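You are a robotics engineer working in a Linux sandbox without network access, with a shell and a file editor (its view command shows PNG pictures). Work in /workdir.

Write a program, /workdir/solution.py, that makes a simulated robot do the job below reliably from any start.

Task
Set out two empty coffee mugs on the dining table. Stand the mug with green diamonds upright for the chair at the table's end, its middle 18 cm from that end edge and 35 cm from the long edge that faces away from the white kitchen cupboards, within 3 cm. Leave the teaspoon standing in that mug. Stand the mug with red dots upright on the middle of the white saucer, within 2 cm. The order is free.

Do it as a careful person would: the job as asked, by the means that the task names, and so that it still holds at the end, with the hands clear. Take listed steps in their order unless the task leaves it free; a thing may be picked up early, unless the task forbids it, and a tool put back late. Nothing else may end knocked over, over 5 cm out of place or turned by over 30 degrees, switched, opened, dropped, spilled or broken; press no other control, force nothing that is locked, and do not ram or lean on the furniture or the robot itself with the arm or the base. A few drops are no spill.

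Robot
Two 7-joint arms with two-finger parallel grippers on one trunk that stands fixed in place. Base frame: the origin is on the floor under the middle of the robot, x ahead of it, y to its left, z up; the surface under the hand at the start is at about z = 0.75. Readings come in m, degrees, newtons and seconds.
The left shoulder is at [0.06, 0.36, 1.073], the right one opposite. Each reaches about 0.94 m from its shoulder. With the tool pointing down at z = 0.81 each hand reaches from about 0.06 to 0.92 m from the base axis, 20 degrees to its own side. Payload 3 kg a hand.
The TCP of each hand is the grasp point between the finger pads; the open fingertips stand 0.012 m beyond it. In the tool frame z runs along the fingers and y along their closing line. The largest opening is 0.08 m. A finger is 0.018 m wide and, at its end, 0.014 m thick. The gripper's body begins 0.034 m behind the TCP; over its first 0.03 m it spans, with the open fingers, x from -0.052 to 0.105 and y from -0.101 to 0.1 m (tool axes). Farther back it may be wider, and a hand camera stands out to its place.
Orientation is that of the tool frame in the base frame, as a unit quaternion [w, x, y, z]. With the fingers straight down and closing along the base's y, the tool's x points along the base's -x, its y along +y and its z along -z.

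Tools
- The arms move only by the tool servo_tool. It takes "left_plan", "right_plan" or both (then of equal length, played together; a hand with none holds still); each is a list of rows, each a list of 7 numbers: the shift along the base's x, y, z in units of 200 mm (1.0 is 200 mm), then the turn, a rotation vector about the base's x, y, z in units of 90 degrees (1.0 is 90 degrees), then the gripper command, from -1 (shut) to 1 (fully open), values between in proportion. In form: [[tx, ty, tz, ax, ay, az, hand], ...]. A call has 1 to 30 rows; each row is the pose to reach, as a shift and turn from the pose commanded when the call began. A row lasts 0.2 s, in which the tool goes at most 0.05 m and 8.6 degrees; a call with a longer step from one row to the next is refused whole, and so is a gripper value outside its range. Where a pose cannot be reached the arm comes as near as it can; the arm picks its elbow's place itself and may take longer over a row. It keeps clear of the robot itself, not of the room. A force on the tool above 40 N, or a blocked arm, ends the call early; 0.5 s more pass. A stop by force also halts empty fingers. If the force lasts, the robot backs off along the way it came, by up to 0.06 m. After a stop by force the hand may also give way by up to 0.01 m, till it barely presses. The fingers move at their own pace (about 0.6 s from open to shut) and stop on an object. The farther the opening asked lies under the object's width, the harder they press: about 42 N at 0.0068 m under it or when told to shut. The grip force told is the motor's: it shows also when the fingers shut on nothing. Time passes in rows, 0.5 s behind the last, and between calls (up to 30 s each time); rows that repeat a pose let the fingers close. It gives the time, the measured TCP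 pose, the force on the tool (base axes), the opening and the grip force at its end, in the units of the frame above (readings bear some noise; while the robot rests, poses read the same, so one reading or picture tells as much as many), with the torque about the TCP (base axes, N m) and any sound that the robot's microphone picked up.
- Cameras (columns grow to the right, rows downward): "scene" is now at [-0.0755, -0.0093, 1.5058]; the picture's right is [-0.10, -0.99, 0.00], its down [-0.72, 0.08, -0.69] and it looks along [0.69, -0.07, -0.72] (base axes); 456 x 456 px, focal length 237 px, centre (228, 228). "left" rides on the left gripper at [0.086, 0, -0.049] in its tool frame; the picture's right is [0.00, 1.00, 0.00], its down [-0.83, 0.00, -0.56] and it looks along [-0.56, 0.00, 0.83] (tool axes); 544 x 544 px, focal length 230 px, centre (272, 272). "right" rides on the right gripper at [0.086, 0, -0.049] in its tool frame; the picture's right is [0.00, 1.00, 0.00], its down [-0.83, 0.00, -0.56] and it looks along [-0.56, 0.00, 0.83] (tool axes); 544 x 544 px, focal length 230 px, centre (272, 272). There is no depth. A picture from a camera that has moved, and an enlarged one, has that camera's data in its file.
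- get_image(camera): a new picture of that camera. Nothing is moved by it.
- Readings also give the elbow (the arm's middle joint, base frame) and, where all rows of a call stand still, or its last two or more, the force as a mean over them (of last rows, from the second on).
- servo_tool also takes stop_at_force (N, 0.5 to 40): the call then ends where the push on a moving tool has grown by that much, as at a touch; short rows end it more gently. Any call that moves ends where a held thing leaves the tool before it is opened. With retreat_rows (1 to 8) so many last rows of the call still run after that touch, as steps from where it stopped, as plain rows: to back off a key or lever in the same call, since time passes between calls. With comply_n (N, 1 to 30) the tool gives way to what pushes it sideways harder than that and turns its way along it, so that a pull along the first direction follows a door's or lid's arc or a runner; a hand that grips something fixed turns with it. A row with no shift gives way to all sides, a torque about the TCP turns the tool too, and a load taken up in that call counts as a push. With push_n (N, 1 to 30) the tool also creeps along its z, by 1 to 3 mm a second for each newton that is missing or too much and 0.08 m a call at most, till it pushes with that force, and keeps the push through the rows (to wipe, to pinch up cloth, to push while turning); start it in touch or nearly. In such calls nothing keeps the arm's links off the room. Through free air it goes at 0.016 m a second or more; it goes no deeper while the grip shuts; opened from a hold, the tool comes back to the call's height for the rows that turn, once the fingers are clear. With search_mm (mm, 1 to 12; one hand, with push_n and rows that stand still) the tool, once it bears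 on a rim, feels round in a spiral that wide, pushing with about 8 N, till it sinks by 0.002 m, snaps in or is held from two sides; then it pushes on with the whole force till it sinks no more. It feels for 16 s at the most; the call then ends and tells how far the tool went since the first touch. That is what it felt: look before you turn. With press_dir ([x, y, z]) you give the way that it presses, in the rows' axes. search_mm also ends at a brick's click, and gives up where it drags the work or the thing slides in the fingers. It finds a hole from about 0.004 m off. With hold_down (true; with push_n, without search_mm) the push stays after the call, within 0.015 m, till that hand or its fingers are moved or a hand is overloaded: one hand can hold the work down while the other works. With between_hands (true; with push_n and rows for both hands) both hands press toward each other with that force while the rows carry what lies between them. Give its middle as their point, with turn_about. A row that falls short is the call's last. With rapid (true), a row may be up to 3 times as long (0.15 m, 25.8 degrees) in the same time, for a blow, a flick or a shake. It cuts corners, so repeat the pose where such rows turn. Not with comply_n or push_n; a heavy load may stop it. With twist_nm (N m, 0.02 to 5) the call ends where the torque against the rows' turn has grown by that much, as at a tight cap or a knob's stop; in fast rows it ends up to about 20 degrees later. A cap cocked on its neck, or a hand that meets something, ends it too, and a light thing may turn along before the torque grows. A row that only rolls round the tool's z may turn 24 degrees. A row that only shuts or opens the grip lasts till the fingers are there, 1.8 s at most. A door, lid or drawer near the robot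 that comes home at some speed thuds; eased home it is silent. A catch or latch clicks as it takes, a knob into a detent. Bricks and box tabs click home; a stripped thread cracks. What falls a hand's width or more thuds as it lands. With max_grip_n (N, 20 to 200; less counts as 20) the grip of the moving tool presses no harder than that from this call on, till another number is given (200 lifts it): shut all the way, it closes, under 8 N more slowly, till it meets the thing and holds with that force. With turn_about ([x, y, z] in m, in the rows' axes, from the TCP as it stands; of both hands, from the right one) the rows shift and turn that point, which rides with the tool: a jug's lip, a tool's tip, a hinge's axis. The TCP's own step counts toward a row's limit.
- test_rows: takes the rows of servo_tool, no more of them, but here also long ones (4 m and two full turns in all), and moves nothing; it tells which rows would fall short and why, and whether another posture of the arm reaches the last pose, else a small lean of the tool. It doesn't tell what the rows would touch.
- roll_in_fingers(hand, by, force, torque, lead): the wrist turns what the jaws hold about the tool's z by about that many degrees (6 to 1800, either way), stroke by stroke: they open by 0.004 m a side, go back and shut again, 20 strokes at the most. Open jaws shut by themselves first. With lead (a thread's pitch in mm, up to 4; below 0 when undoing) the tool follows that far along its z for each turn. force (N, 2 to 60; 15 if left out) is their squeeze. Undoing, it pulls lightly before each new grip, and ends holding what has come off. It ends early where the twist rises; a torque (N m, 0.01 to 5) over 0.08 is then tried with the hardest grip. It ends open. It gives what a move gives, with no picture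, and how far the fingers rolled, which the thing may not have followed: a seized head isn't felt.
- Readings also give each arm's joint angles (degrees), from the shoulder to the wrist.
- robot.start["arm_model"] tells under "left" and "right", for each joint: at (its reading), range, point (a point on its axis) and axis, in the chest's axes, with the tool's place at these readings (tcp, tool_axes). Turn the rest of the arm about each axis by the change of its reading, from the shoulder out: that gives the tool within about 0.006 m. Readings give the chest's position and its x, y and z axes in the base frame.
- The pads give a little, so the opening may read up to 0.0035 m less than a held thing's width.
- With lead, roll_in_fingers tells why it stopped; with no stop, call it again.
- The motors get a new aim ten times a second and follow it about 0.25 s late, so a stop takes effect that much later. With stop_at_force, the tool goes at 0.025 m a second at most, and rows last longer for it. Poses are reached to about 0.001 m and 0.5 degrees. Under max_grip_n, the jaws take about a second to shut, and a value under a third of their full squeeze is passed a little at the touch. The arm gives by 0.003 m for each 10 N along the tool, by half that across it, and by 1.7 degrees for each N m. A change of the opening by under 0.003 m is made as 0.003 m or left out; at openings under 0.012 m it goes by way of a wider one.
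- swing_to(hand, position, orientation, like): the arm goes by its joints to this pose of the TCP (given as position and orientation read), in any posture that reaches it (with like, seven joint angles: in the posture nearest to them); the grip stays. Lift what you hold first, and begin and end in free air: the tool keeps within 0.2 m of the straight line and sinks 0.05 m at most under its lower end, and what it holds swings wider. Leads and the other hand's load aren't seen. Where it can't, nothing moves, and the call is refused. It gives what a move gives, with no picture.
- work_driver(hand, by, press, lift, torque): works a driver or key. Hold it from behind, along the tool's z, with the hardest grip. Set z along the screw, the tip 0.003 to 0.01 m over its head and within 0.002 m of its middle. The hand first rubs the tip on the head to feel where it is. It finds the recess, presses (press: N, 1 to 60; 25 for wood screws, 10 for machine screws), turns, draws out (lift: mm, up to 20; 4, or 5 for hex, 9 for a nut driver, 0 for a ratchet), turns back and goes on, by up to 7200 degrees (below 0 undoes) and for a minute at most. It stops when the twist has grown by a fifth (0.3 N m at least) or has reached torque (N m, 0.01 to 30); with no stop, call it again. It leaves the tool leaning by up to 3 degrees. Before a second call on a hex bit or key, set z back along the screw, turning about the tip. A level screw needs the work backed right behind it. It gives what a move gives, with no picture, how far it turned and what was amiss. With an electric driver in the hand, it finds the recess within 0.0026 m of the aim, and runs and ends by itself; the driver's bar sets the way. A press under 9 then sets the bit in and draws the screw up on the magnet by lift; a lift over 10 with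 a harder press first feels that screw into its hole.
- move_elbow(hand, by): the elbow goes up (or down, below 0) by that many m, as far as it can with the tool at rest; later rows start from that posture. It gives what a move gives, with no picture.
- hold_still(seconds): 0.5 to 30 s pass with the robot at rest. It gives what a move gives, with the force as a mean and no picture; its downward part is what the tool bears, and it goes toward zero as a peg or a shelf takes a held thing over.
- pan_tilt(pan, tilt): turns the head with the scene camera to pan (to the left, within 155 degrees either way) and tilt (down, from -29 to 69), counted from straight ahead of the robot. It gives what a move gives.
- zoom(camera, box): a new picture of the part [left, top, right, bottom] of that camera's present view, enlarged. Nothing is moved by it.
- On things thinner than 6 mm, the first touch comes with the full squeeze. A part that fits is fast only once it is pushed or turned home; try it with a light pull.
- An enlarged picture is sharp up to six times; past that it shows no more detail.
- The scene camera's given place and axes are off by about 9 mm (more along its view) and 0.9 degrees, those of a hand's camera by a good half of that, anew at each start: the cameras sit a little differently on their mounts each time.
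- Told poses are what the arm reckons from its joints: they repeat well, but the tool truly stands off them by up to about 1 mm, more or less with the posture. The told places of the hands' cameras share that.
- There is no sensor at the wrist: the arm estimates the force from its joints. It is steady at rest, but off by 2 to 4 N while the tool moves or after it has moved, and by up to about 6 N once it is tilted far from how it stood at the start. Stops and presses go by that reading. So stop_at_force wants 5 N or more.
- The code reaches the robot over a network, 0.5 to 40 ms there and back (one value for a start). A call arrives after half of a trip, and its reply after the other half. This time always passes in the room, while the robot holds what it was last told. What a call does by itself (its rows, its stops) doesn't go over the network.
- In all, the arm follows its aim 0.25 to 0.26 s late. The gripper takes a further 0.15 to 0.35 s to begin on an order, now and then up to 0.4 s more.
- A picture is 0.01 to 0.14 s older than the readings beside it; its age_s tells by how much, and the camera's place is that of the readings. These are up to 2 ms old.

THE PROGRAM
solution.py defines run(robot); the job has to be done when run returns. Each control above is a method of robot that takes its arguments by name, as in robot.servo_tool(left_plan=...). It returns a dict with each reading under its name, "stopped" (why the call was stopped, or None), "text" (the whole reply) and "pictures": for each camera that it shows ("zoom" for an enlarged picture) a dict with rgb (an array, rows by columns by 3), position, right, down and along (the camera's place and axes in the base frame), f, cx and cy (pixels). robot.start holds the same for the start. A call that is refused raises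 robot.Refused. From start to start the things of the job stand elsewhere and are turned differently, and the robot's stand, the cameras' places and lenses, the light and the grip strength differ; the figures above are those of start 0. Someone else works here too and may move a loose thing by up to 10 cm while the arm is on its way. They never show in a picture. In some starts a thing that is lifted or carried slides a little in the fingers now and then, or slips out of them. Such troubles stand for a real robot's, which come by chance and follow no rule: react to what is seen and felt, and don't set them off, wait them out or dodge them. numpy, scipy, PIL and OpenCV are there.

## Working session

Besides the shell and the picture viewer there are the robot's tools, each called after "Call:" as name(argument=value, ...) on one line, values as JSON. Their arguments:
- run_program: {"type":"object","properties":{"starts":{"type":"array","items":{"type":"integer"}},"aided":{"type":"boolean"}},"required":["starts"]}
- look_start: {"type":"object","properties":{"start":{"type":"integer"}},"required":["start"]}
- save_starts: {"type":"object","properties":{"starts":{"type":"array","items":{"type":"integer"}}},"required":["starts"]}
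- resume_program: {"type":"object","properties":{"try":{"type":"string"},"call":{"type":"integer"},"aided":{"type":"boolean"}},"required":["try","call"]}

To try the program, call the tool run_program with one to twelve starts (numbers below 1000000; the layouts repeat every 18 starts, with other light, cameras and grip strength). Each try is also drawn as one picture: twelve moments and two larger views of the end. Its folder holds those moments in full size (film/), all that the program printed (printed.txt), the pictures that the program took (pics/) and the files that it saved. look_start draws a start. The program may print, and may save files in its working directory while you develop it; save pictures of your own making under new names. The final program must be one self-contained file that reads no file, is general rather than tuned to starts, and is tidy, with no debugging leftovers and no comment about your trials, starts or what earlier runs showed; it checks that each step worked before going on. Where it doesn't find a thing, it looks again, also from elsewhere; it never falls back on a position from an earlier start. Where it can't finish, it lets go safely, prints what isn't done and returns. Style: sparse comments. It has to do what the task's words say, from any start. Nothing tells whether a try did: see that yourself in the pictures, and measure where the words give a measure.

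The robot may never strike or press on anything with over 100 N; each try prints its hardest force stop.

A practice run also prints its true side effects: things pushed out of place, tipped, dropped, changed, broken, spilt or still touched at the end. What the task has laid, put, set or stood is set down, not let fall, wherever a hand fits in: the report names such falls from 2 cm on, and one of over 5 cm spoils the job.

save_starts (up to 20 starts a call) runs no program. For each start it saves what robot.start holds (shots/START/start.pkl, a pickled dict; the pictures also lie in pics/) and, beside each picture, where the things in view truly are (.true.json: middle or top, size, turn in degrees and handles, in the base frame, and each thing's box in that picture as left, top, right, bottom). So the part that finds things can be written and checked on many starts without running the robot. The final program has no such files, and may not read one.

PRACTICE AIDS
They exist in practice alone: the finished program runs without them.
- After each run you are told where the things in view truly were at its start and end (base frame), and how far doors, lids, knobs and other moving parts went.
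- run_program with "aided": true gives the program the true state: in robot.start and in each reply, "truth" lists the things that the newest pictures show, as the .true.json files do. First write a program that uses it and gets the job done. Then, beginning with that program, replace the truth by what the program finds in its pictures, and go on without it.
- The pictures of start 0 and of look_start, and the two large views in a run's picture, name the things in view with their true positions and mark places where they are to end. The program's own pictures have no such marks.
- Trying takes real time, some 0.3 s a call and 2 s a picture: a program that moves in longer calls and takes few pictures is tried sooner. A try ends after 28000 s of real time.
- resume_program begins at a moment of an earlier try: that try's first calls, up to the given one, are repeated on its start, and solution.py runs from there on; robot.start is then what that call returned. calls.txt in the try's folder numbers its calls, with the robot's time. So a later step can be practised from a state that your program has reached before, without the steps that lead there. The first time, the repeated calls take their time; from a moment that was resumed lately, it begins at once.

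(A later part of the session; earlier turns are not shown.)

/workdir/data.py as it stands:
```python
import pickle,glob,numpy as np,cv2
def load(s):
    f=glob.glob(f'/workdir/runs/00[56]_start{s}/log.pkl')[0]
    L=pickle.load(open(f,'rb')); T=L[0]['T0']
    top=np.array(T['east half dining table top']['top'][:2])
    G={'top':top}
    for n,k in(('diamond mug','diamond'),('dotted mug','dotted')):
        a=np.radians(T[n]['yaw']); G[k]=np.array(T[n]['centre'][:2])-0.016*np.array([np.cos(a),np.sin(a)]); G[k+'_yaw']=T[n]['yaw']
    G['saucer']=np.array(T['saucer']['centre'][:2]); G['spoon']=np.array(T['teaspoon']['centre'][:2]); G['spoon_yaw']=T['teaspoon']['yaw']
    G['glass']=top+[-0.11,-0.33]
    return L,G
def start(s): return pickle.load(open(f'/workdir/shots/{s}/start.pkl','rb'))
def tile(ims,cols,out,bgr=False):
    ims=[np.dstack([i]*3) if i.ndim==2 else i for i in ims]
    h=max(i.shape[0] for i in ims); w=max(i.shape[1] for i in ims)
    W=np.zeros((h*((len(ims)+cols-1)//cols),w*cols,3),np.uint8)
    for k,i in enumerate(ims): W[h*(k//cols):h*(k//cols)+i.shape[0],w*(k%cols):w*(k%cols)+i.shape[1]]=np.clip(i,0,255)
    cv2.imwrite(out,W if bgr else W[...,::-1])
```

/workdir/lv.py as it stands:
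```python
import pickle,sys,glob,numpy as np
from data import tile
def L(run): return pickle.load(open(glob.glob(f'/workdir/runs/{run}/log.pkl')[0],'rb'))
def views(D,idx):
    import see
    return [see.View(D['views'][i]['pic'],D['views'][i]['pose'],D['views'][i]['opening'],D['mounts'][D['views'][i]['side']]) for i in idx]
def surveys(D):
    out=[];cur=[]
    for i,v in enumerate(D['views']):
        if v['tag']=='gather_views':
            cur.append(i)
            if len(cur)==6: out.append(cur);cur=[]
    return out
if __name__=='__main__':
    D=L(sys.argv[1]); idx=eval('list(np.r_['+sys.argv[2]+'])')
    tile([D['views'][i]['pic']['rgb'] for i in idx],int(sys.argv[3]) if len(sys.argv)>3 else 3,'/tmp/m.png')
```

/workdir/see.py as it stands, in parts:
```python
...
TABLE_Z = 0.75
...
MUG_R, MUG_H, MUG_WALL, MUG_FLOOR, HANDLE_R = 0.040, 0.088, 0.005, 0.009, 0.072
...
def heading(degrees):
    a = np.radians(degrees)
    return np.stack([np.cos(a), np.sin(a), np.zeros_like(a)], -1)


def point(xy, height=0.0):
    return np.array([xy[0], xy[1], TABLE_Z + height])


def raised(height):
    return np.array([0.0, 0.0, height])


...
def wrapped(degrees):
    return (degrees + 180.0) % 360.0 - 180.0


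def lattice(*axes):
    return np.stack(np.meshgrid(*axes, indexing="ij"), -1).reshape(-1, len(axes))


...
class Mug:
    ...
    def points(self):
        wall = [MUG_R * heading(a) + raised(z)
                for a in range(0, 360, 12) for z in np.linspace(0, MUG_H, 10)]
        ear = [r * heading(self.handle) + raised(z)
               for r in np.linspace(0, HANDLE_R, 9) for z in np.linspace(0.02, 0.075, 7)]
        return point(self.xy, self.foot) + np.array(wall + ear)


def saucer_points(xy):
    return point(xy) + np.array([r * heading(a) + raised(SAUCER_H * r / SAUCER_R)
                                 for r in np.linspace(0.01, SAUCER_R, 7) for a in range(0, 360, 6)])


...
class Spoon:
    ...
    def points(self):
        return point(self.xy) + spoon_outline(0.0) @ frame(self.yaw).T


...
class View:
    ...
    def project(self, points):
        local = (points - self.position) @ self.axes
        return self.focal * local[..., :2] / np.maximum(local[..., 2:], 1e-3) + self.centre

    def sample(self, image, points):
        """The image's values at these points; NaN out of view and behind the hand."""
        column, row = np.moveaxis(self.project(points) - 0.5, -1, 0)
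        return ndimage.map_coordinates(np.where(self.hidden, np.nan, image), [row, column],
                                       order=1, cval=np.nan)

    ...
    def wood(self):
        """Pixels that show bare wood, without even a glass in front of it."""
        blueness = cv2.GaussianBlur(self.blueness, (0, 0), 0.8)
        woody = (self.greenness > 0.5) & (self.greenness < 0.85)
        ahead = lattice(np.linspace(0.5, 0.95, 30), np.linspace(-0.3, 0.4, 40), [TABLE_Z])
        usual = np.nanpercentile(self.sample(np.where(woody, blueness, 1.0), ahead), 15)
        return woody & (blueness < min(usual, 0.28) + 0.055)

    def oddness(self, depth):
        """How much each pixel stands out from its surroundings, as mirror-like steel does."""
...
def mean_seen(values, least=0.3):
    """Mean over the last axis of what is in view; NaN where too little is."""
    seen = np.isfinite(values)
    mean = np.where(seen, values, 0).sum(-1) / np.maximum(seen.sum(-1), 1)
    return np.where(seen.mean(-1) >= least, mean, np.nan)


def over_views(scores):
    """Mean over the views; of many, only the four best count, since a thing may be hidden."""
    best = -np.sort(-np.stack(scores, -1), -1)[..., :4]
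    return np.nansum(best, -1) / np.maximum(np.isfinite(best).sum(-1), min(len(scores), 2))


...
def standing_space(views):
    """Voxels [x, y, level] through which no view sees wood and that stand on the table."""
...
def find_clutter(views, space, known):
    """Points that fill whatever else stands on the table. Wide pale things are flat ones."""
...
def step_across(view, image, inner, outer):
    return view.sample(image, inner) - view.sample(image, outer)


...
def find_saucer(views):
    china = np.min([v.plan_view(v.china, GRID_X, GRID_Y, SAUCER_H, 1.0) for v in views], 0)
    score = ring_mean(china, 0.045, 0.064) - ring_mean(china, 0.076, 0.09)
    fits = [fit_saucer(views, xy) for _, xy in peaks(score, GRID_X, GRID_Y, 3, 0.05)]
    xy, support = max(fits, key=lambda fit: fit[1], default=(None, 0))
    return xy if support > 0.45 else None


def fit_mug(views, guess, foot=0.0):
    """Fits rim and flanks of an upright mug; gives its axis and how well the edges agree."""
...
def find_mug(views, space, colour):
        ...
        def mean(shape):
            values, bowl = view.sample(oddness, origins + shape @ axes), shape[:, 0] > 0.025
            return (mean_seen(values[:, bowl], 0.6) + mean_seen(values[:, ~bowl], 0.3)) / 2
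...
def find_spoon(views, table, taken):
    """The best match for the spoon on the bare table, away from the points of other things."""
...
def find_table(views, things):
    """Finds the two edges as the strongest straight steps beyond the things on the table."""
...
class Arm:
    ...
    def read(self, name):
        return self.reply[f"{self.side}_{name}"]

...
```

View /tmp/m.png

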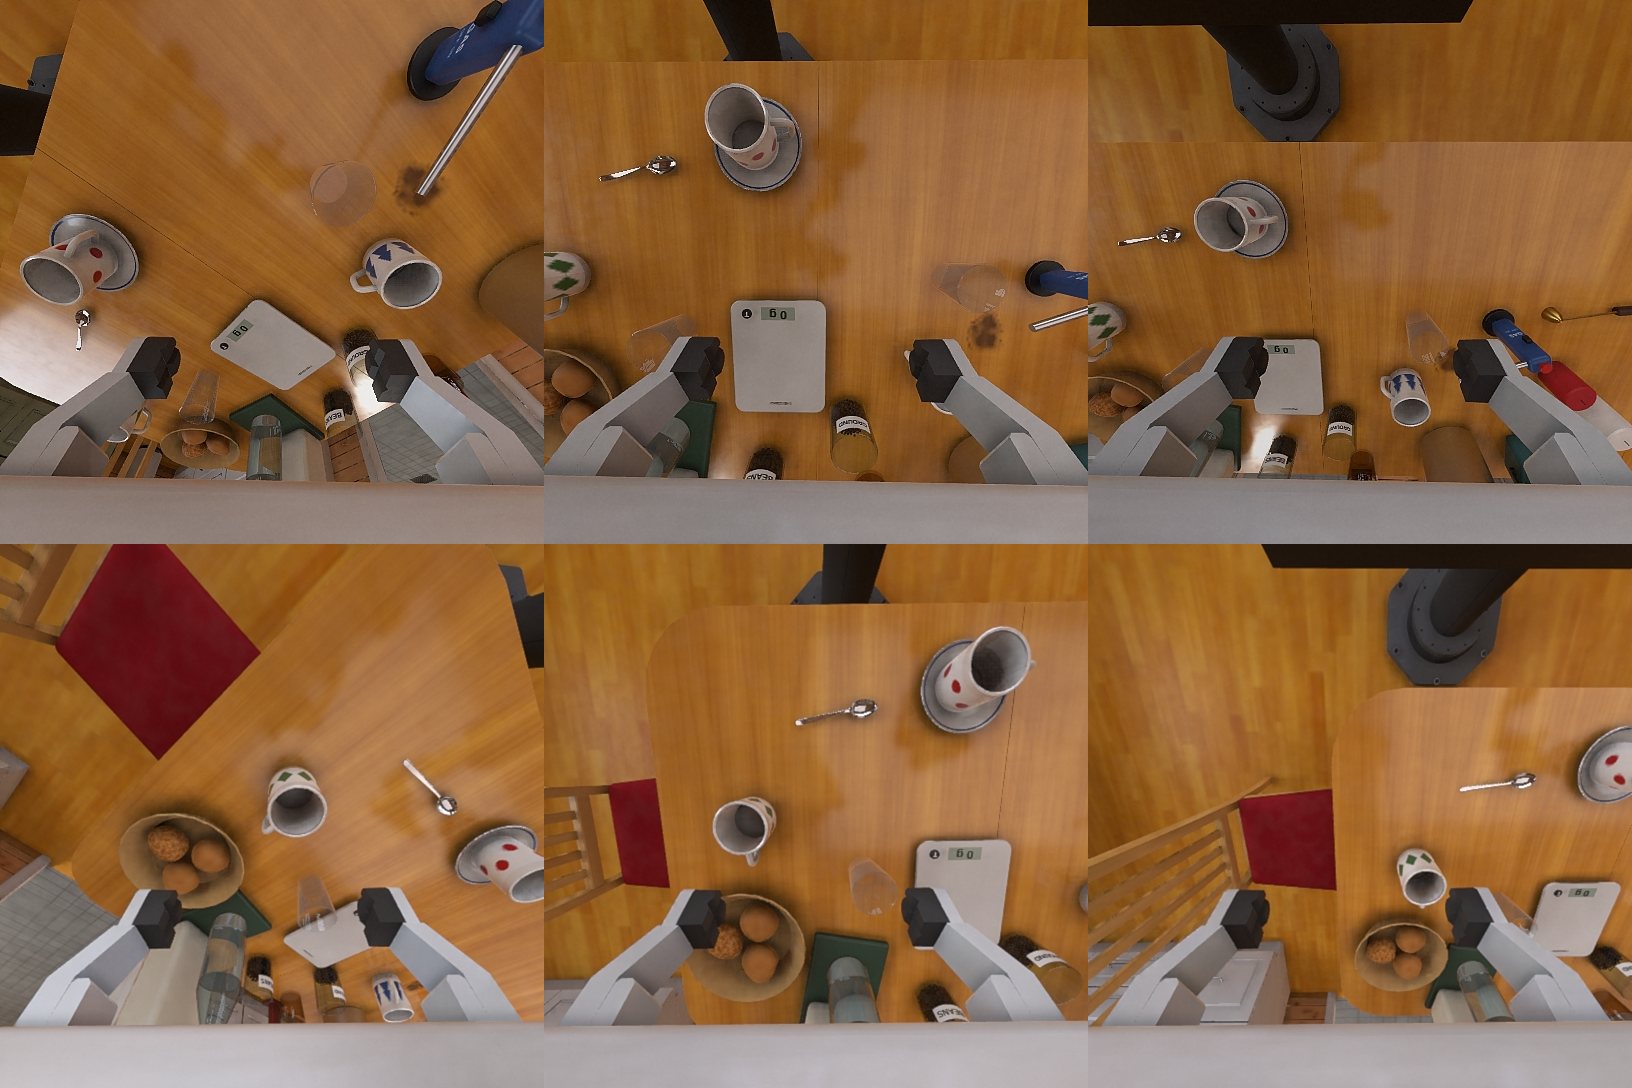

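```bash
cd /workdir && cat > t_sp.py <<'E'
import sys,numpy as np,cv2
from lv import *
import see
from see import *
np.set_printoptions(precision=3,suppress=True,linewidth=200)
D=L('011_start8'); S=surveys(D)
V=views(D,S[3])
space=standing_space(V); saucer=find_saucer(V); a,b=find_mug(V,space,'red'),find_mug(V,space,'green')
table=find_table(V,[saucer,a.xy,b.xy])
known=np.vstack([saucer_points(saucer),a.points(),b.points()]); cl=find_clutter(V,space,known)
print(cl[np.hypot(cl[:,0]-.52,cl[:,1]+.08)<.08])
f=see.fit_spoon
def g(v,s):
    r=f(v,s); print(s.xy,s.yaw,'->',r[0].xy,r[0].yaw,round(r[1],2)); return r
see.fit_spoon=g
print(find_spoon(V,table,np.vstack([known,cl])))
tile([255*v.oddness(v.position[2]-TABLE_Z) for v in V],3,'/tmp/m.png')
E
python3 t_sp.py
```

```text
[[ 0.495 -0.09   0.76 ]
 [ 0.495 -0.09   0.77 ]
 [ 0.495 -0.09   0.78 ]
 ...
 [ 0.565 -0.07   0.76 ]
 [ 0.565 -0.07   0.77 ]
 [ 0.565 -0.07   0.78 ]]
[0.852 0.246] 180.0 -> [0.86  0.238] 174.0 0.47
[0.852 0.246] 180.0 -> [0.839 0.244] 180.0 0.42
[0.852 0.246] 180.0 -> [0.854 0.245] 179.25 0.52
[0.852 0.246] 180.0 -> [0.838 0.232] 168.75 0.0
[0.852 0.246] 180.0 -> [0.855 0.246] 185.25 0.17
[0.852 0.246] 180.0 -> [0.866 0.246] 188.25 0.15
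[0.522 0.012] 264.0 -> [0.53  0.015] 259.5 0.4
[0.522 0.012] 264.0 -> [0.522 0.017] 265.5 0.37
[0.522 0.012] 264.0 -> [0.53  0.022] 254.25 0.43
[0.522 0.012] 264.0 -> [0.511 0.01 ] 272.25 0.34
[0.522 0.012] 264.0 -> [0.512 0.012] 267.75 0.34
[0.522 0.012] 264.0 -> [0.509 0.008] 272.25 0.37
[0.812 0.246] 186.0 -> [0.824 0.237] 176.25 0.47
[0.812 0.246] 186.0 -> [0.826 0.245] 180.0 0.41
[0.812 0.246] 186.0 -> [0.826 0.245] 179.25 0.48
[0.812 0.246] 186.0 -> [0.798 0.232] 174.75 0.0
[0.812 0.246] 186.0 -> [0.811 0.243] 189.75 0.23
[0.812 0.246] 186.0 -> [0.807 0.245] 192.75 0.24
[ 0.518 -0.036] 276.0 -> [ 0.528 -0.049] 274.5 0.29
[ 0.518 -0.036] 276.0 -> [ 0.524 -0.05 ] 275.25 0.33
[ 0.518 -0.036] 276.0 -> [ 0.52  -0.047] 276.0 0.31
[ 0.518 -0.036] 276.0 -> [ 0.523 -0.046] 279.0 0.26
[ 0.518 -0.036] 276.0 -> [ 0.514 -0.05 ] 277.5 0.24
[ 0.518 -0.036] 276.0 -> [ 0.518 -0.05 ] 267.75 0.28
Spoon(xy=array([0.854, 0.244]), yaw=np.float64(179.25))
```

View /tmp/m.png

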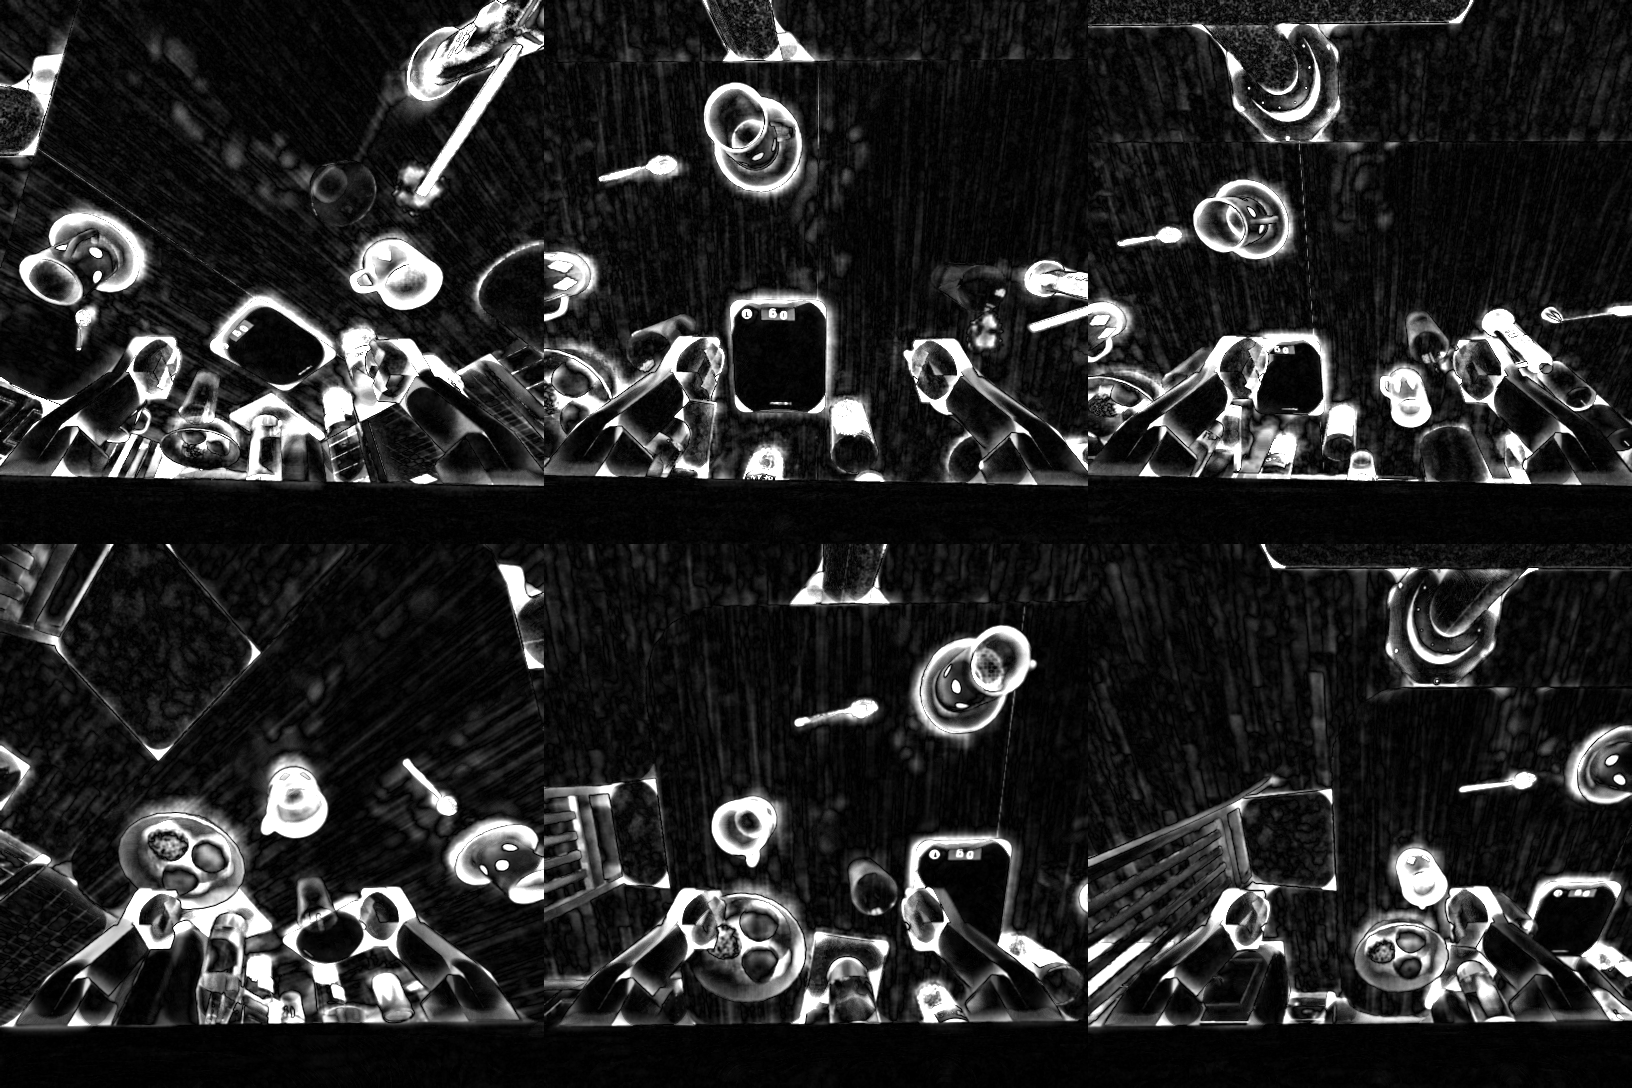

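```bash
cd /workdir && cat > t_w.py <<'E'
import sys,numpy as np,cv2
from lv import *
from see import *
D=L(sys.argv[1]); S=surveys(D)
V=views(D,S[int(sys.argv[2])])
tile([np.where(v.wood()[...,None],v.rgb*0.3+[0,70,0],np.dstack([v.blueness*400]*3)) for v in V],3,'/tmp/m.png')
E
python3 t_w.py 011_start8 3
```

```text
(no output)
```

View /tmp/m.png

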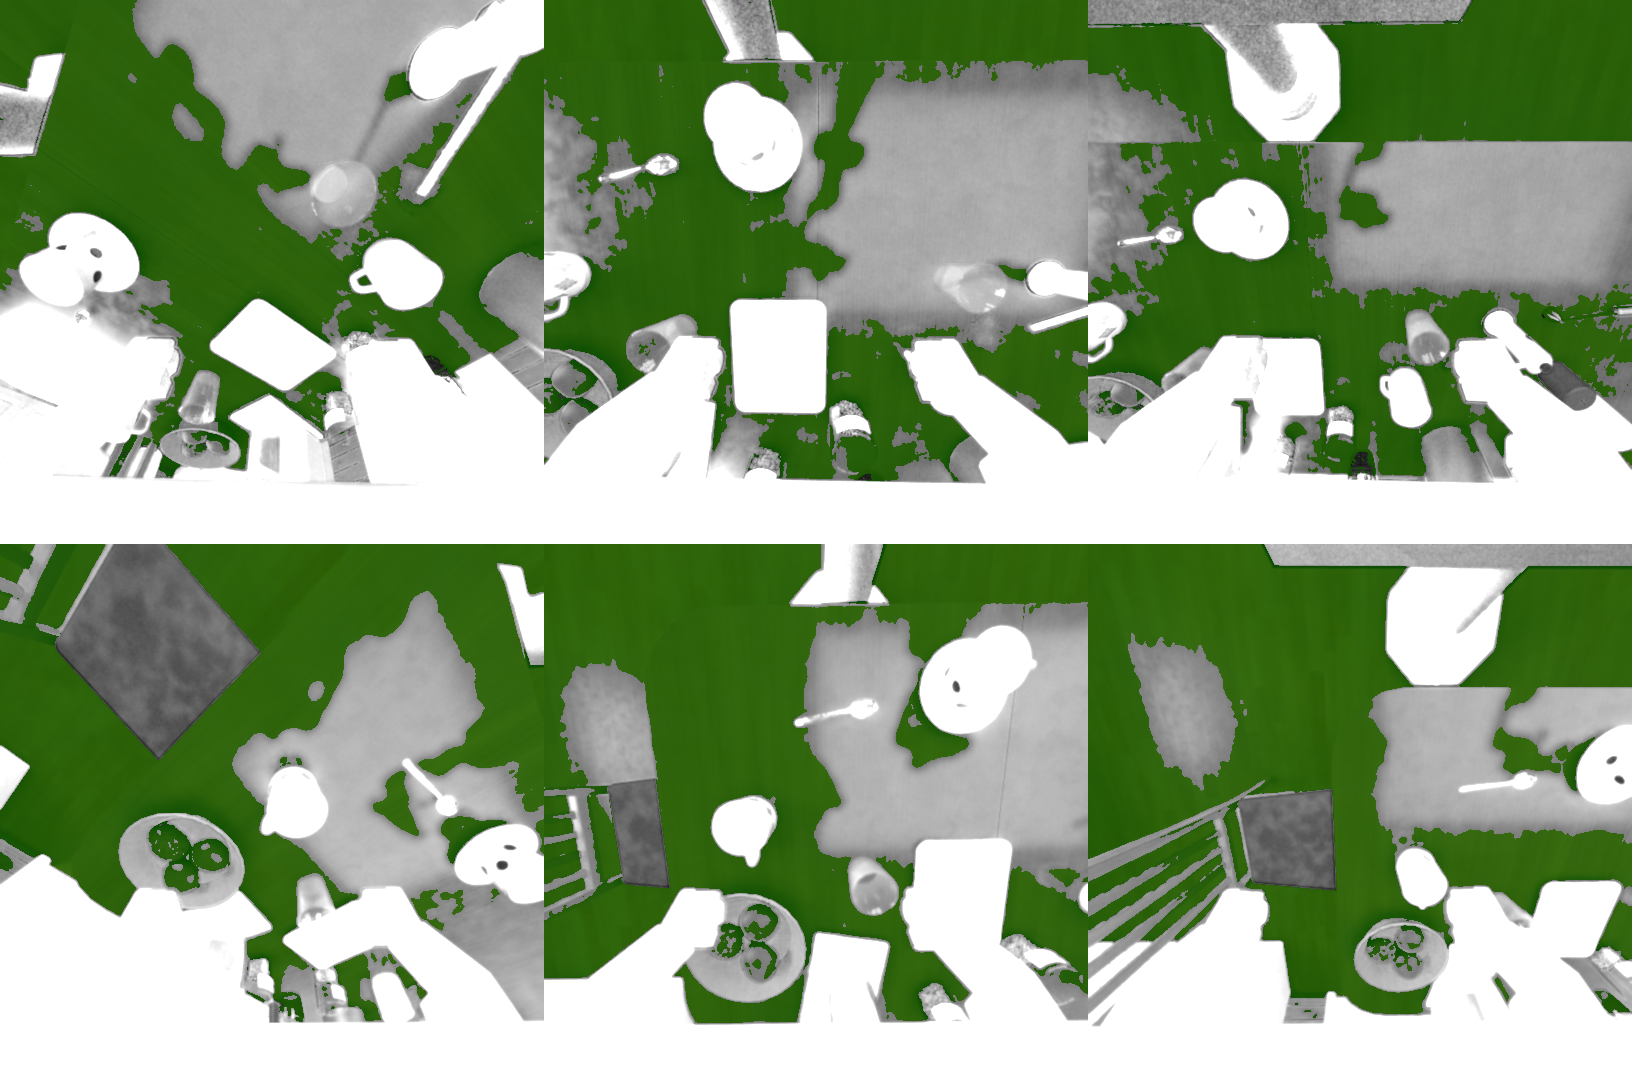

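```bash
cd /workdir && cat > /tmp/v.py <<'E'
import sys; sys.path.insert(0,'/workdir')
from lv import *
ims=[]
for r,idx in (('011_start4',[24,56,72,73]),('011_start10',[24,32,40,41])):
    D=L(r); ims+=[D['views'][i]['pic']['rgb'][60:480,62:482] for i in idx]
tile(ims,4,'/tmp/m.png')
E
python3 /tmp/v.py; grep -h -B1 -A1 'left the tool' runs/011_start1/events.txt | cut -c1-120;  grep -h -E ' w 0\.00[0-3]' runs/011_start4/events.txt | sed -E 's/.* w ([0-9.]+) .*/\1/' | xargs
```

```text
  servo r 7 t 163.5 [  0.596  -0.17    0.798 113.097  -0.222  -0.128] w 0.0059 F [0.5, 1.4, 0.5] j [ 19  30   0 122   0 
  servo r 7 t 165.7 [ 0.521 -0.268  0.796 79.611  0.015  0.161] w 0.0 F [0.8, 1.0, -0.2] j [ 21  20  -8 142   9  19 -75]
  servo r 1 t 166.8 [ 0.521 -0.268  0.796 79.611  0.103  0.235] w 0.015 F [0.8, 1.0, -0.3] j [ 21  20  -8 142   9  19 -7
SETBACK stopped in row 7 (right hand): the held thing left the tool; the commanded pose is now the measured one
  servo r 9 t 169.2 [ 0.521 -0.268  1.    79.611  0.103  0.235] w 0.015 F [0.4, 0.6, -1.7] j [ 22  -8 -11 139  -2  49 -6
0.0019 0.0021 0.0021 0.0021 0.0021 0.0021 0.0021 0.0021 0.0013
```

View /tmp/m.png

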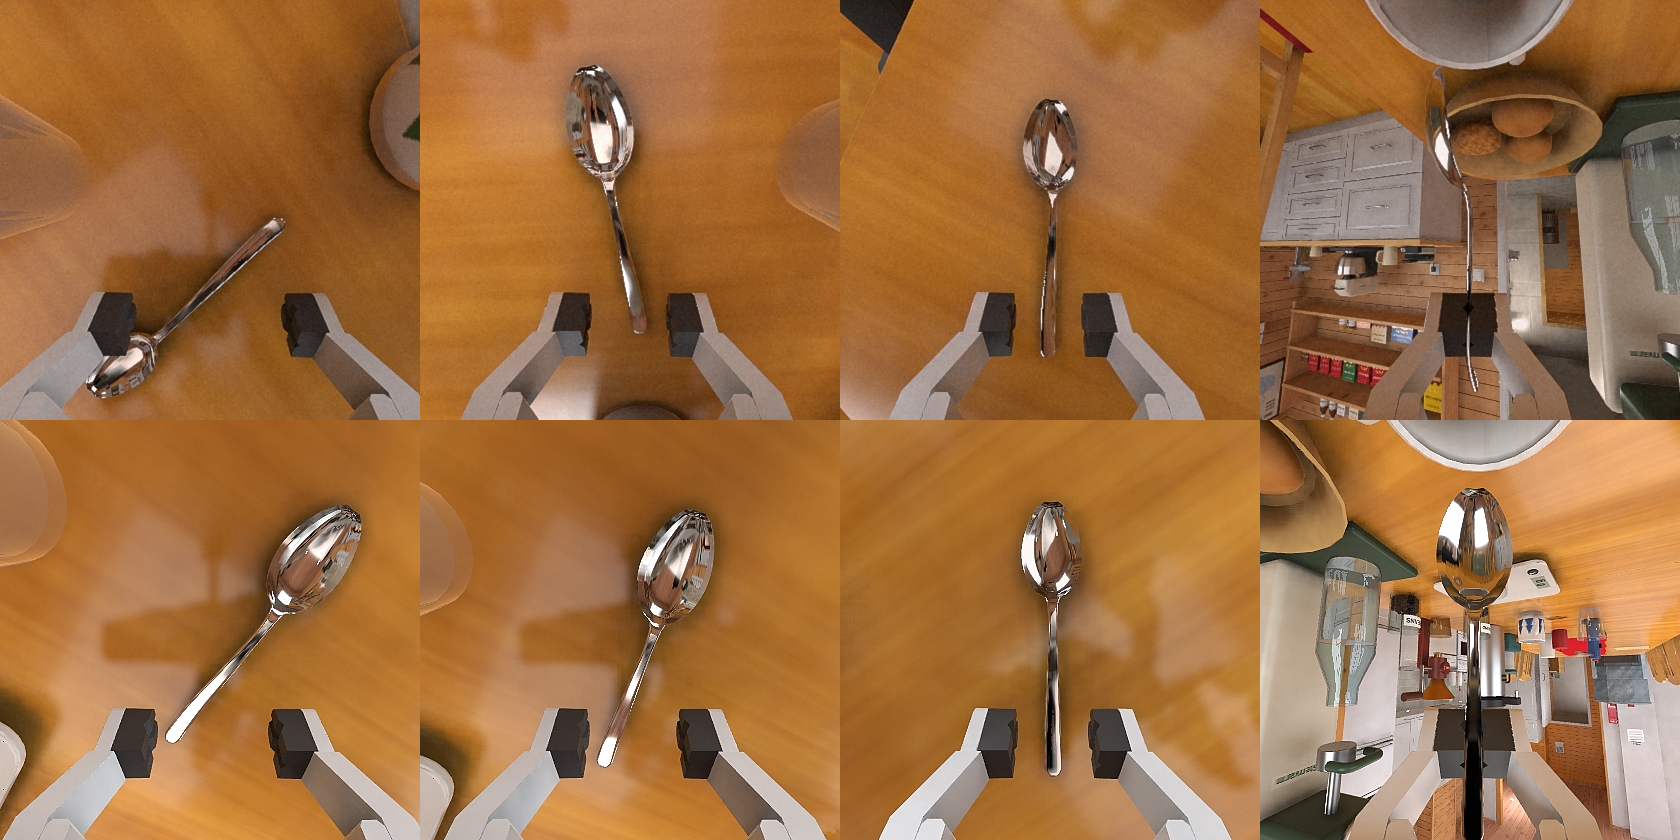

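```bash
cd /workdir && python3 - <<'E'
from lv import *
D=L('011_start2')
for i in (0,2,5,8,9,14): 
    t=D['views'][i]['truth']; print(i,D['views'][i]['tag'],type(t), [ (x.get('name') if isinstance(x,dict) else x) for x in t] if t else None)
t=D['views'][0]['truth']; print(t[0] if isinstance(t,list) else list(t.items())[0])
E
for s in 1 2 4 6 8 10; do grep -A0 -E '^fit_saucer' runs/011_start$s/events.txt | head -1;  grep -A3 -E '^fit_saucer' runs/011_start$s/events.txt | sed -n 4p | cut -c1-90; grep -m1 plan_mug runs/011_start$s/events.txt | cut -c1-130; done
```

```text
0 gather_views <class 'list'> ['diamond mug', 'east half dining table top', 'teaspoon', 'dotted mug', 'saucer', 'drinking glass', 'spruce mug', 'candle lighter', 'kitchen scale tare button', 'kitchen scale', 'ground coffee jar']
2 gather_views <class 'list'> ['diamond mug', 'east half dining table top', 'teaspoon', 'dotted mug', 'saucer', 'drinking glass']
5 gather_views <class 'list'> ['diamond mug', 'east half dining table top', 'teaspoon', 'dotted mug', 'saucer', 'drinking glass']
8 move_mug <class 'list'> ['diamond mug', 'east half dining table top', 'teaspoon', 'dotted mug', 'saucer', 'kitchen scale tare button', 'drinking glass']
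9 gather_views <class 'list'> ['diamond mug', 'east half dining table top', 'teaspoon', 'dotted mug', 'saucer', 'drinking glass', 'spruce mug', 'candle lighter', 'kitchen scale tare button', 'kitchen scale', 'ground coffee jar']
14 gather_views <class 'list'> ['diamond mug', 'east half dining table top', 'teaspoon', 'dotted mug', 'saucer']
{'name': 'diamond mug', 'centre': [0.525, -0.129, 0.794], 'size': [0.111, 0.079, 0.088], 'yaw': 0.0, 'tilt': 0, 'foot_top_z': [0.75, 0.838]}
fit_saucer (array([ 0.504, -0.001]), 0.9595669477413862) 0.0s
  servo l 1 t 42.3 [ 0.512 -0.043  0.838 12.174  0.138 -0.216] w 0.0357 F [0.8, 3.1, 2.0] 
plan_mug 0.1 left [ 0.715 -0.007  0.82  12.     0.     0.   ] [ 0.516 -0.039  0.828 12.     0.     0.   ]  lift 0.035 via [ 0.616 
fit_saucer (array([0.474, 0.091]), 0.9816086227829391) 0.0s
  servo l 1 t 47.5 [ 0.47   0.048  0.828 -8.139  0.122  0.106] w 0.0358 F [-0.7, -0.2, 1.0
plan_mug 0.1 left [ 0.681  0.189  0.82  -8.     0.     0.   ] [ 0.474  0.048  0.828 -8.     0.     0.   ]  lift 0.035 via [0.578 0
fit_saucer (array([0.534, 0.026]), 1.0) 0.0s
  servo l 1 t 45.6 [  0.505  -0.004   0.829 -47.797   0.314  -0.139] w 0.0359 F [-0.1, 0.6
plan_mug 0.5 left [  0.709   0.09    0.82  -48.      0.      0.   ] [  0.505  -0.004   0.828 -48.      0.      0.   ]  lift 0.035 
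fit_saucer (array([0.499, 0.263]), 0.9992516835530599) 0.0s
  servo l 1 t 44.0 [  0.481   0.225   0.829 -27.905  -0.334   0.083] w 0.0355 F [0.5, -0.7
plan_mug 1.8 left [  0.655   0.214   0.82  -28.      0.      0.   ] [  0.484   0.225   0.828 -28.      0.      0.   ]  lift 0.035 
fit_saucer (array([0.486, 0.124]), 1.0) 0.0s
  servo l 1 t 46.7 [  0.468   0.085   0.83  -28.128  -0.25   -0.055] w 0.0356 F [-1.1, -0.
plan_mug 0.2 left [  0.665   0.049   0.82  -28.      0.      0.   ] [  0.473   0.092   0.828 -28.      0.      0.   ]  lift 0.035 
fit_saucer (array([0.52 , 0.033]), 0.9927407342034418) 0.0s
  servo l 1 t 44.3 [ 0.517 -0.01   0.828 -4.242 -0.119 -0.11 ] w 0.0357 F [0.5, 1.5, -0.4]
plan_mug 0.0 left [ 0.73   0.089  0.82  -4.     0.     0.   ] [ 0.525 -0.012  0.828 -4.     0.     0.   ]  lift 0.035 via [0.628 0
```

```bash
cd /workdir && cat >> lv.py <<'E'
def truth(D,idx):
    T={}
    for i in idx:
        for t in D['views'][i]['truth'] or []: T.setdefault(t['name'],t)
    return T
def allsurveys(pat='01*'):
    for f in sorted(glob.glob(f'/workdir/runs/{pat}/log.pkl')):
        r=f.split('/')[-2]; D=L(r)
        for k,idx in enumerate(surveys(D)):
            T=truth(D,idx)
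            if T: yield r,k,D,idx,T
def axis(t): 
    a=np.radians(t['yaw']); return np.array(t['centre'][:2])-0.016*np.array([np.cos(a),np.sin(a)])
E
sed -i "s/^if __name__=='__main__':/def main():/" lv.py && echo "if __name__=='__main__': main()" >> lv.py
cat > t_h2.py <<'E'
from lv import *
from see import *
import see
def hb(views,xy,foot,mode):
    bearings = np.arange(0.0, 360, 4)
    loop = np.array([[0.052, 0.071], [0.06, 0.069], [0.066, 0.062], [0.068, 0.052], [0.065, 0.04]])
    def ear(turn): return point(xy, foot) + heading(bearings+turn)[:, None] * loop[:, :1] + loop[:, 1:] * raised(1)
    scores = []
    for v in views:
        size = int(0.009 * v.focal / np.linalg.norm(point(xy, MUG_H) - v.position)) * 2 + 1
        k=np.ones((size,size))
        thin = cv2.morphologyEx(v.china, cv2.MORPH_TOPHAT, k)
        lt=np.clip(cv2.morphologyEx(v.light, cv2.MORPH_TOPHAT, k)/0.4,0,1)
        if mode==0: im=2*thin+v.china
        if mode==1: im=(thin+2*lt+1)*v.china
        if mode==2: im=(2*lt)*v.china+thin
        if mode>=3:
            im=v.china*(1+np.maximum(thin,lt))
        im=cv2.dilate(im,np.ones((3,3)))
        s=v.sample(im,ear(0))
        if mode==4: s=s-(v.sample(im,ear(16))+v.sample(im,ear(-16)))/4
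        scores.append(mean_seen(s))
    sc=np.nanmean(scores,0) if mode==5 else over_views(scores)
    return bearings[np.argmax(ndimage.gaussian_filter1d(sc, 1, mode="wrap"))]
import warnings; warnings.simplefilter('ignore')
R=[]
for r,k,D,idx,T in allsurveys():
    if k>3: continue
    V=views(D,idx)
    for n in('dotted mug','diamond mug'):
        t=T[n]; foot=t['foot_top_z'][0]-0.75
        xy=fit_mug(V,axis(t),foot)[0]
        e=[int(wrapped(hb(V,xy,foot,m)-t['yaw'])) for m in range(6)]
        R.append(e+[foot>0.004])
        if max(np.abs(e))>12: print(r,k,n,round(foot,3),np.round(1000*(xy-axis(t))),e)
R=np.array(R); print(len(R),(np.abs(R[:,:6])>12).sum(0),np.median(np.abs(R[:,:6]),0))
E
python3 t_h2.py
```

```text
010_start5 1 dotted mug 0.008 [3. 5.] [-65, 3, -1, -65, -65, 3]
010_start5 2 dotted mug 0.008 [2. 5.] [-61, 3, -1, -65, -65, 3]
010_start5 3 dotted mug 0.008 [4. 5.] [-61, 3, 3, -65, -65, 3]
56 [3 0 0 3 3 0] [2.  1.  1.  1.5 1.5 2. ]
```

```bash
cd /workdir && cat > t_st.py <<'E'
from lv import *
from see import *
import see,time
import warnings; warnings.simplefilter('ignore')
def lines(mug,leans,along):
    out=heading(leans[:,0]); side=heading(leans[:,0]+90)
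    tip=point(mug.xy,mug.foot+MUG_FLOOR)+leans[:,1:2]*out+leans[:,2:3]*side
    rim=point(mug.xy,mug.foot+MUG_H)+(MUG_R-MUG_WALL-0.002)*out
    d=(rim-tip)/np.linalg.norm(rim-tip,axis=1,keepdims=True)
    return tip[:,None]+along[:,None]*d[:,None]
def fs(views,mug):
    leans=lattice(np.arange(0,360,3.),np.arange(-0.024,0.025,0.008),[-0.016,0,0.016])
    scores=[]
    for v in views:
        xy,sup=fit_mug([v],mug.xy,mug.foot)
        if sup<0.3: continue
        P=lines(replace(mug,xy=xy),leans,np.linspace(0.1,0.132,9))
        across=np.cross(P[:,-1]-P[:,0],P[:,4]-v.position); across=0.007*(across/np.linalg.norm(across,axis=1,keepdims=True))[:,None]
        ridge=[]
        for im,full in((v.light,0.25),(v.blueness,0.15)):
            a,b=step_across(v,im,P,P+across)/full,step_across(v,im,P,P-across)/full
            ridge.append(np.clip(np.maximum(np.minimum(a,b),np.minimum(-a,-b)),0,1))
        scores.append(mean_seen(np.maximum(*ridge),0.7))
    S=np.nan_to_num(np.array(scores))
    sc=np.sort(S,0)[-3:].mean(0); i=sc.argmax()
    return leans[i],sc[i],S[:,i]
for r,k,D,idx,T in allsurveys():
    t=T['diamond mug']; sp=T.get('teaspoon'); pos=sp and sp['centre'][2]>0.79
    if not pos and k%2: continue
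    V=views(D,idx); xy=fit_mug(V,axis(t))[0]
    l,s,S=fs(V,Mug(xy,t['yaw']))
    if pos or s>0.3: print(r,k,'IN ' if pos else 'out',np.round(l,3),round(s,2),S.round(2), np.round(np.degrees(np.arctan2(*(np.array(sp['centre'][:2])-axis(t))[::-1]))) if pos else t['yaw'])
E
python3 t_st.py
```

```text
010_start5 0 out [ 3.48e+02 -2.40e-02  1.60e-02] 0.46 [0.74 0.15 0.49] 0.0
010_start5 2 out [ 1.89e+02  8.00e-03 -1.60e-02] 0.4 [0.69 0.26 0.24] 0.0
010_start5 3 IN  [ 9.0e+01  2.4e-02 -1.6e-02] 0.67 [1. 1. 0.] 98.0
011_start1 0 out [ 3.36e+02 -1.60e-02 -1.60e-02] 0.59 [0.64 0.75 0.38] 0.0
011_start1 2 out [ 3.51e+02 -2.40e-02  1.60e-02] 0.62 [0.84 0.3  0.74] 1.0
011_start1 4 out [1.8e+02 0.0e+00 1.6e-02] 0.52 [0.63 0.65 0.29] -5.0
011_start1 5 IN  [ 7.2e+01  8.0e-03 -1.6e-02] 0.81 [0.9  0.65 0.87] 81.0
011_start10 0 out [ 3.48e+02 -2.40e-02  1.60e-02] 0.47 [0.73 0.15 0.54] 0.0
011_start10 2 out [ 1.65e+02 -2.40e-02  1.60e-02] 0.62 [0.   0.26 1.   0.6 ] -2.0
011_start10 4 out [ 1.65e+02 -2.40e-02  1.60e-02] 0.69 [0.   0.31 1.   0.75] -2.0
011_start10 5 IN  [51.  0.  0.] 0.91 [0.91 1.   0.57 0.81] 54.0
011_start2 0 out [ 3.36e+02 -2.40e-02  1.60e-02] 0.49 [0.   0.61 0.33 0.53] 0.0
011_start2 2 out [ 2.4e+02 -1.6e-02 -1.6e-02] 0.49 [0.   0.   0.86 0.23 0.4 ] 2.0
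011_start2 4 IN  [ 8.1e+01 -1.6e-02  0.0e+00] 0.92 [0.95 0.84 0.97 0.55 0.  ] 80.0
011_start4 0 out [ 2.91e+02 -1.60e-02 -1.60e-02] 0.62 [0.18 0.   0.98 0.12 0.71] 0.0
011_start4 2 out [ 2.13e+02 -1.60e-02 -1.60e-02] 0.44 [0.92 0.24 0.17] 8.0
011_start4 4 out [ 1.77e+02  0.00e+00 -1.60e-02] 0.47 [0.67 0.55 0.18] 8.0
011_start4 6 out [ 1.83e+02 -8.00e-03  0.00e+00] 0.5 [0.48 0.34 0.68] 8.0
011_start4 8 out [ 2.04e+02  0.00e+00 -1.60e-02] 0.45 [0.95 0.33 0.08] 8.0
011_start4 9 IN  [24.    -0.024  0.   ] 0.99 [1.   0.96 1.  ] 12.0
011_start6 0 out [ 2.79e+02 -1.60e-02 -1.60e-02] 0.58 [0.   0.   0.   0.99 0.16 0.6 ] 0.0
011_start6 2 out [ 2.25e+02 -2.40e-02  1.60e-02] 0.45 [0.   0.   0.23 0.11 1.  ] -4.0
011_start6 4 IN  [ 7.2e+01 -1.6e-02 -1.6e-02] 0.89 [1.   0.   1.   0.67 0.  ] 79.0
011_start8 0 out [ 6.9e+01 -1.6e-02  1.6e-02] 0.64 [0.07 0.96 0.57 0.   0.02 0.38] 0.0
011_start8 2 out [ 1.86e+02  1.60e-02 -1.60e-02] 0.52 [0.8  0.31 0.45] 6.0
011_start8 4 out [ 1.86e+02  1.60e-02 -1.60e-02] 0.51 [0.75 0.36 0.44] 6.0
011_start8 6 out [ 2.43e+02 -8.00e-03  0.00e+00] 0.46 [0.93 0.02 0.43] 6.0
011_start8 8 IN  [3.33e+02 2.40e-02 1.60e-02] 0.72 [0.73 0.95 0.49] -39.0
```

```bash
cd /workdir && python3 - <<'E'
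s=open('t_st.py').read()
a=s.index('def fs'); b=s.index('for r,k,D')
s=s[:a]+'''def sil(v,points):
    m=np.zeros(v.light.shape,np.uint8)
    cv2.fillConvexPoly(m, cv2.convexHull(v.project(points).astype(np.int32)), 1); return m>0
def fs(views,mug):
    leans=lattice(np.arange(0,360,3.),np.arange(-0.024,0.025,0.008),[-0.016,-0.008,0,0.008,0.016])
    scores=[]
    for v in views:
        xy,sup=fit_mug([v],mug.xy,mug.foot)
        if sup<0.3: continue
        m=replace(mug,xy=xy)
        mouth=point(xy,mug.foot+MUG_H)+(MUG_R-MUG_WALL)*heading(np.arange(0.,360,10))
        wall=sil(v,m.points())&~sil(v,mouth)
        P=lines(m,leans,np.linspace(0.045,0.132,20))
        across=np.cross(P[:,-1]-P[:,0],P[:,10]-v.position); across=0.006*(across/np.linalg.norm(across,axis=1,keepdims=True))[:,None]
        ridge=[]
        for im,full in((v.light,0.25),(v.blueness,0.15)):
            im=np.where(wall,np.nan,im)
            c=v.sample(im,P); a,b=(c-v.sample(im,P+across))/full,(c-v.sample(im,P-across))/full
            ridge.append(np.clip(np.maximum(np.minimum(a,b),np.minimum(-a,-b)),0,1))
        scores.append(np.maximum(*ridge))
    R=np.array(scores); n=np.isfinite(R).sum(2); S=np.nansum(R,2)
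    sc=np.sort(S/(n+4),0)[-3:].mean(0); i=sc.argmax()
    return leans[i],sc[i],(S/(n+4))[:,i]
'''+s[b:].replace('s>0.3','s>0.2')
open('t_st.py','w').write('import numpy as np; np.set_printoptions(suppress=True)\n'+s)
E
python3 t_st.py
```

```text
010_start5 3 IN  [96.  0.  0.] 0.6 [0.78 0.56 0.47] 98.0
011_start1 0 out [225.      0.024  -0.016] 0.22 [0.   0.05 0.6 ] 0.0
011_start1 2 out [ 3.    -0.024  0.016] 0.2 [0.48 0.09 0.03] 1.0
011_start1 5 IN  [78.  0.  0.] 0.47 [0.69 0.17 0.56] 81.0
011_start10 2 out [96.    -0.024 -0.016] 0.24 [0.   0.1  0.59 0.02] -2.0
011_start10 4 out [96.    -0.024 -0.016] 0.25 [0.   0.08 0.6  0.07] -2.0
011_start10 5 IN  [51.  0.  0.] 0.63 [0.55 0.75 0.33 0.58] 54.0
011_start2 0 out [45.     0.024  0.016] 0.23 [0.06 0.02 0.61 0.01] 0.0
011_start2 2 out [117.      0.024  -0.016] 0.21 [0.01 0.01 0.03 0.59 0.  ] 2.0
011_start2 4 IN  [81.    -0.008  0.   ] 0.6 [0.55 0.   0.67 0.58 0.  ] 80.0
011_start4 2 out [189.     -0.024  -0.016] 0.28 [0.49 0.06 0.31] 8.0
011_start4 4 out [276.     -0.024   0.016] 0.21 [0.46 0.09 0.07] 8.0
011_start4 6 out [180.     -0.016  -0.016] 0.25 [0.38 0.05 0.34] 8.0
011_start4 8 out [276.     -0.024   0.016] 0.21 [0.48 0.08 0.07] 8.0
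011_start4 9 IN  [18.    -0.024 -0.008] 0.71 [0.8  0.57 0.76] 12.0
011_start6 0 out [192.     -0.024  -0.016] 0.22 [0.02 0.02 0.   0.07 0.06 0.51] 0.0
011_start6 2 out [231.      0.     -0.016] 0.22 [0.   0.   0.59 0.03 0.03] -4.0
011_start6 4 IN  [78.  0.  0.] 0.69 [0.5  0.   0.81 0.76 0.2 ] 79.0
011_start8 0 out [12.     0.024  0.016] 0.23 [0.   0.01 0.03 0.   0.64 0.04] 0.0
011_start8 2 out [189.     -0.008  -0.016] 0.28 [0.21 0.1  0.51] 6.0
011_start8 4 out [210.      0.024  -0.016] 0.24 [0.59 0.   0.12] 6.0
011_start8 6 out [189.     -0.008  -0.016] 0.23 [0.1  0.04 0.54] 6.0
011_start8 8 IN  [324.   0.   0.] 0.56 [0.57 0.68 0.43] -39.0
```

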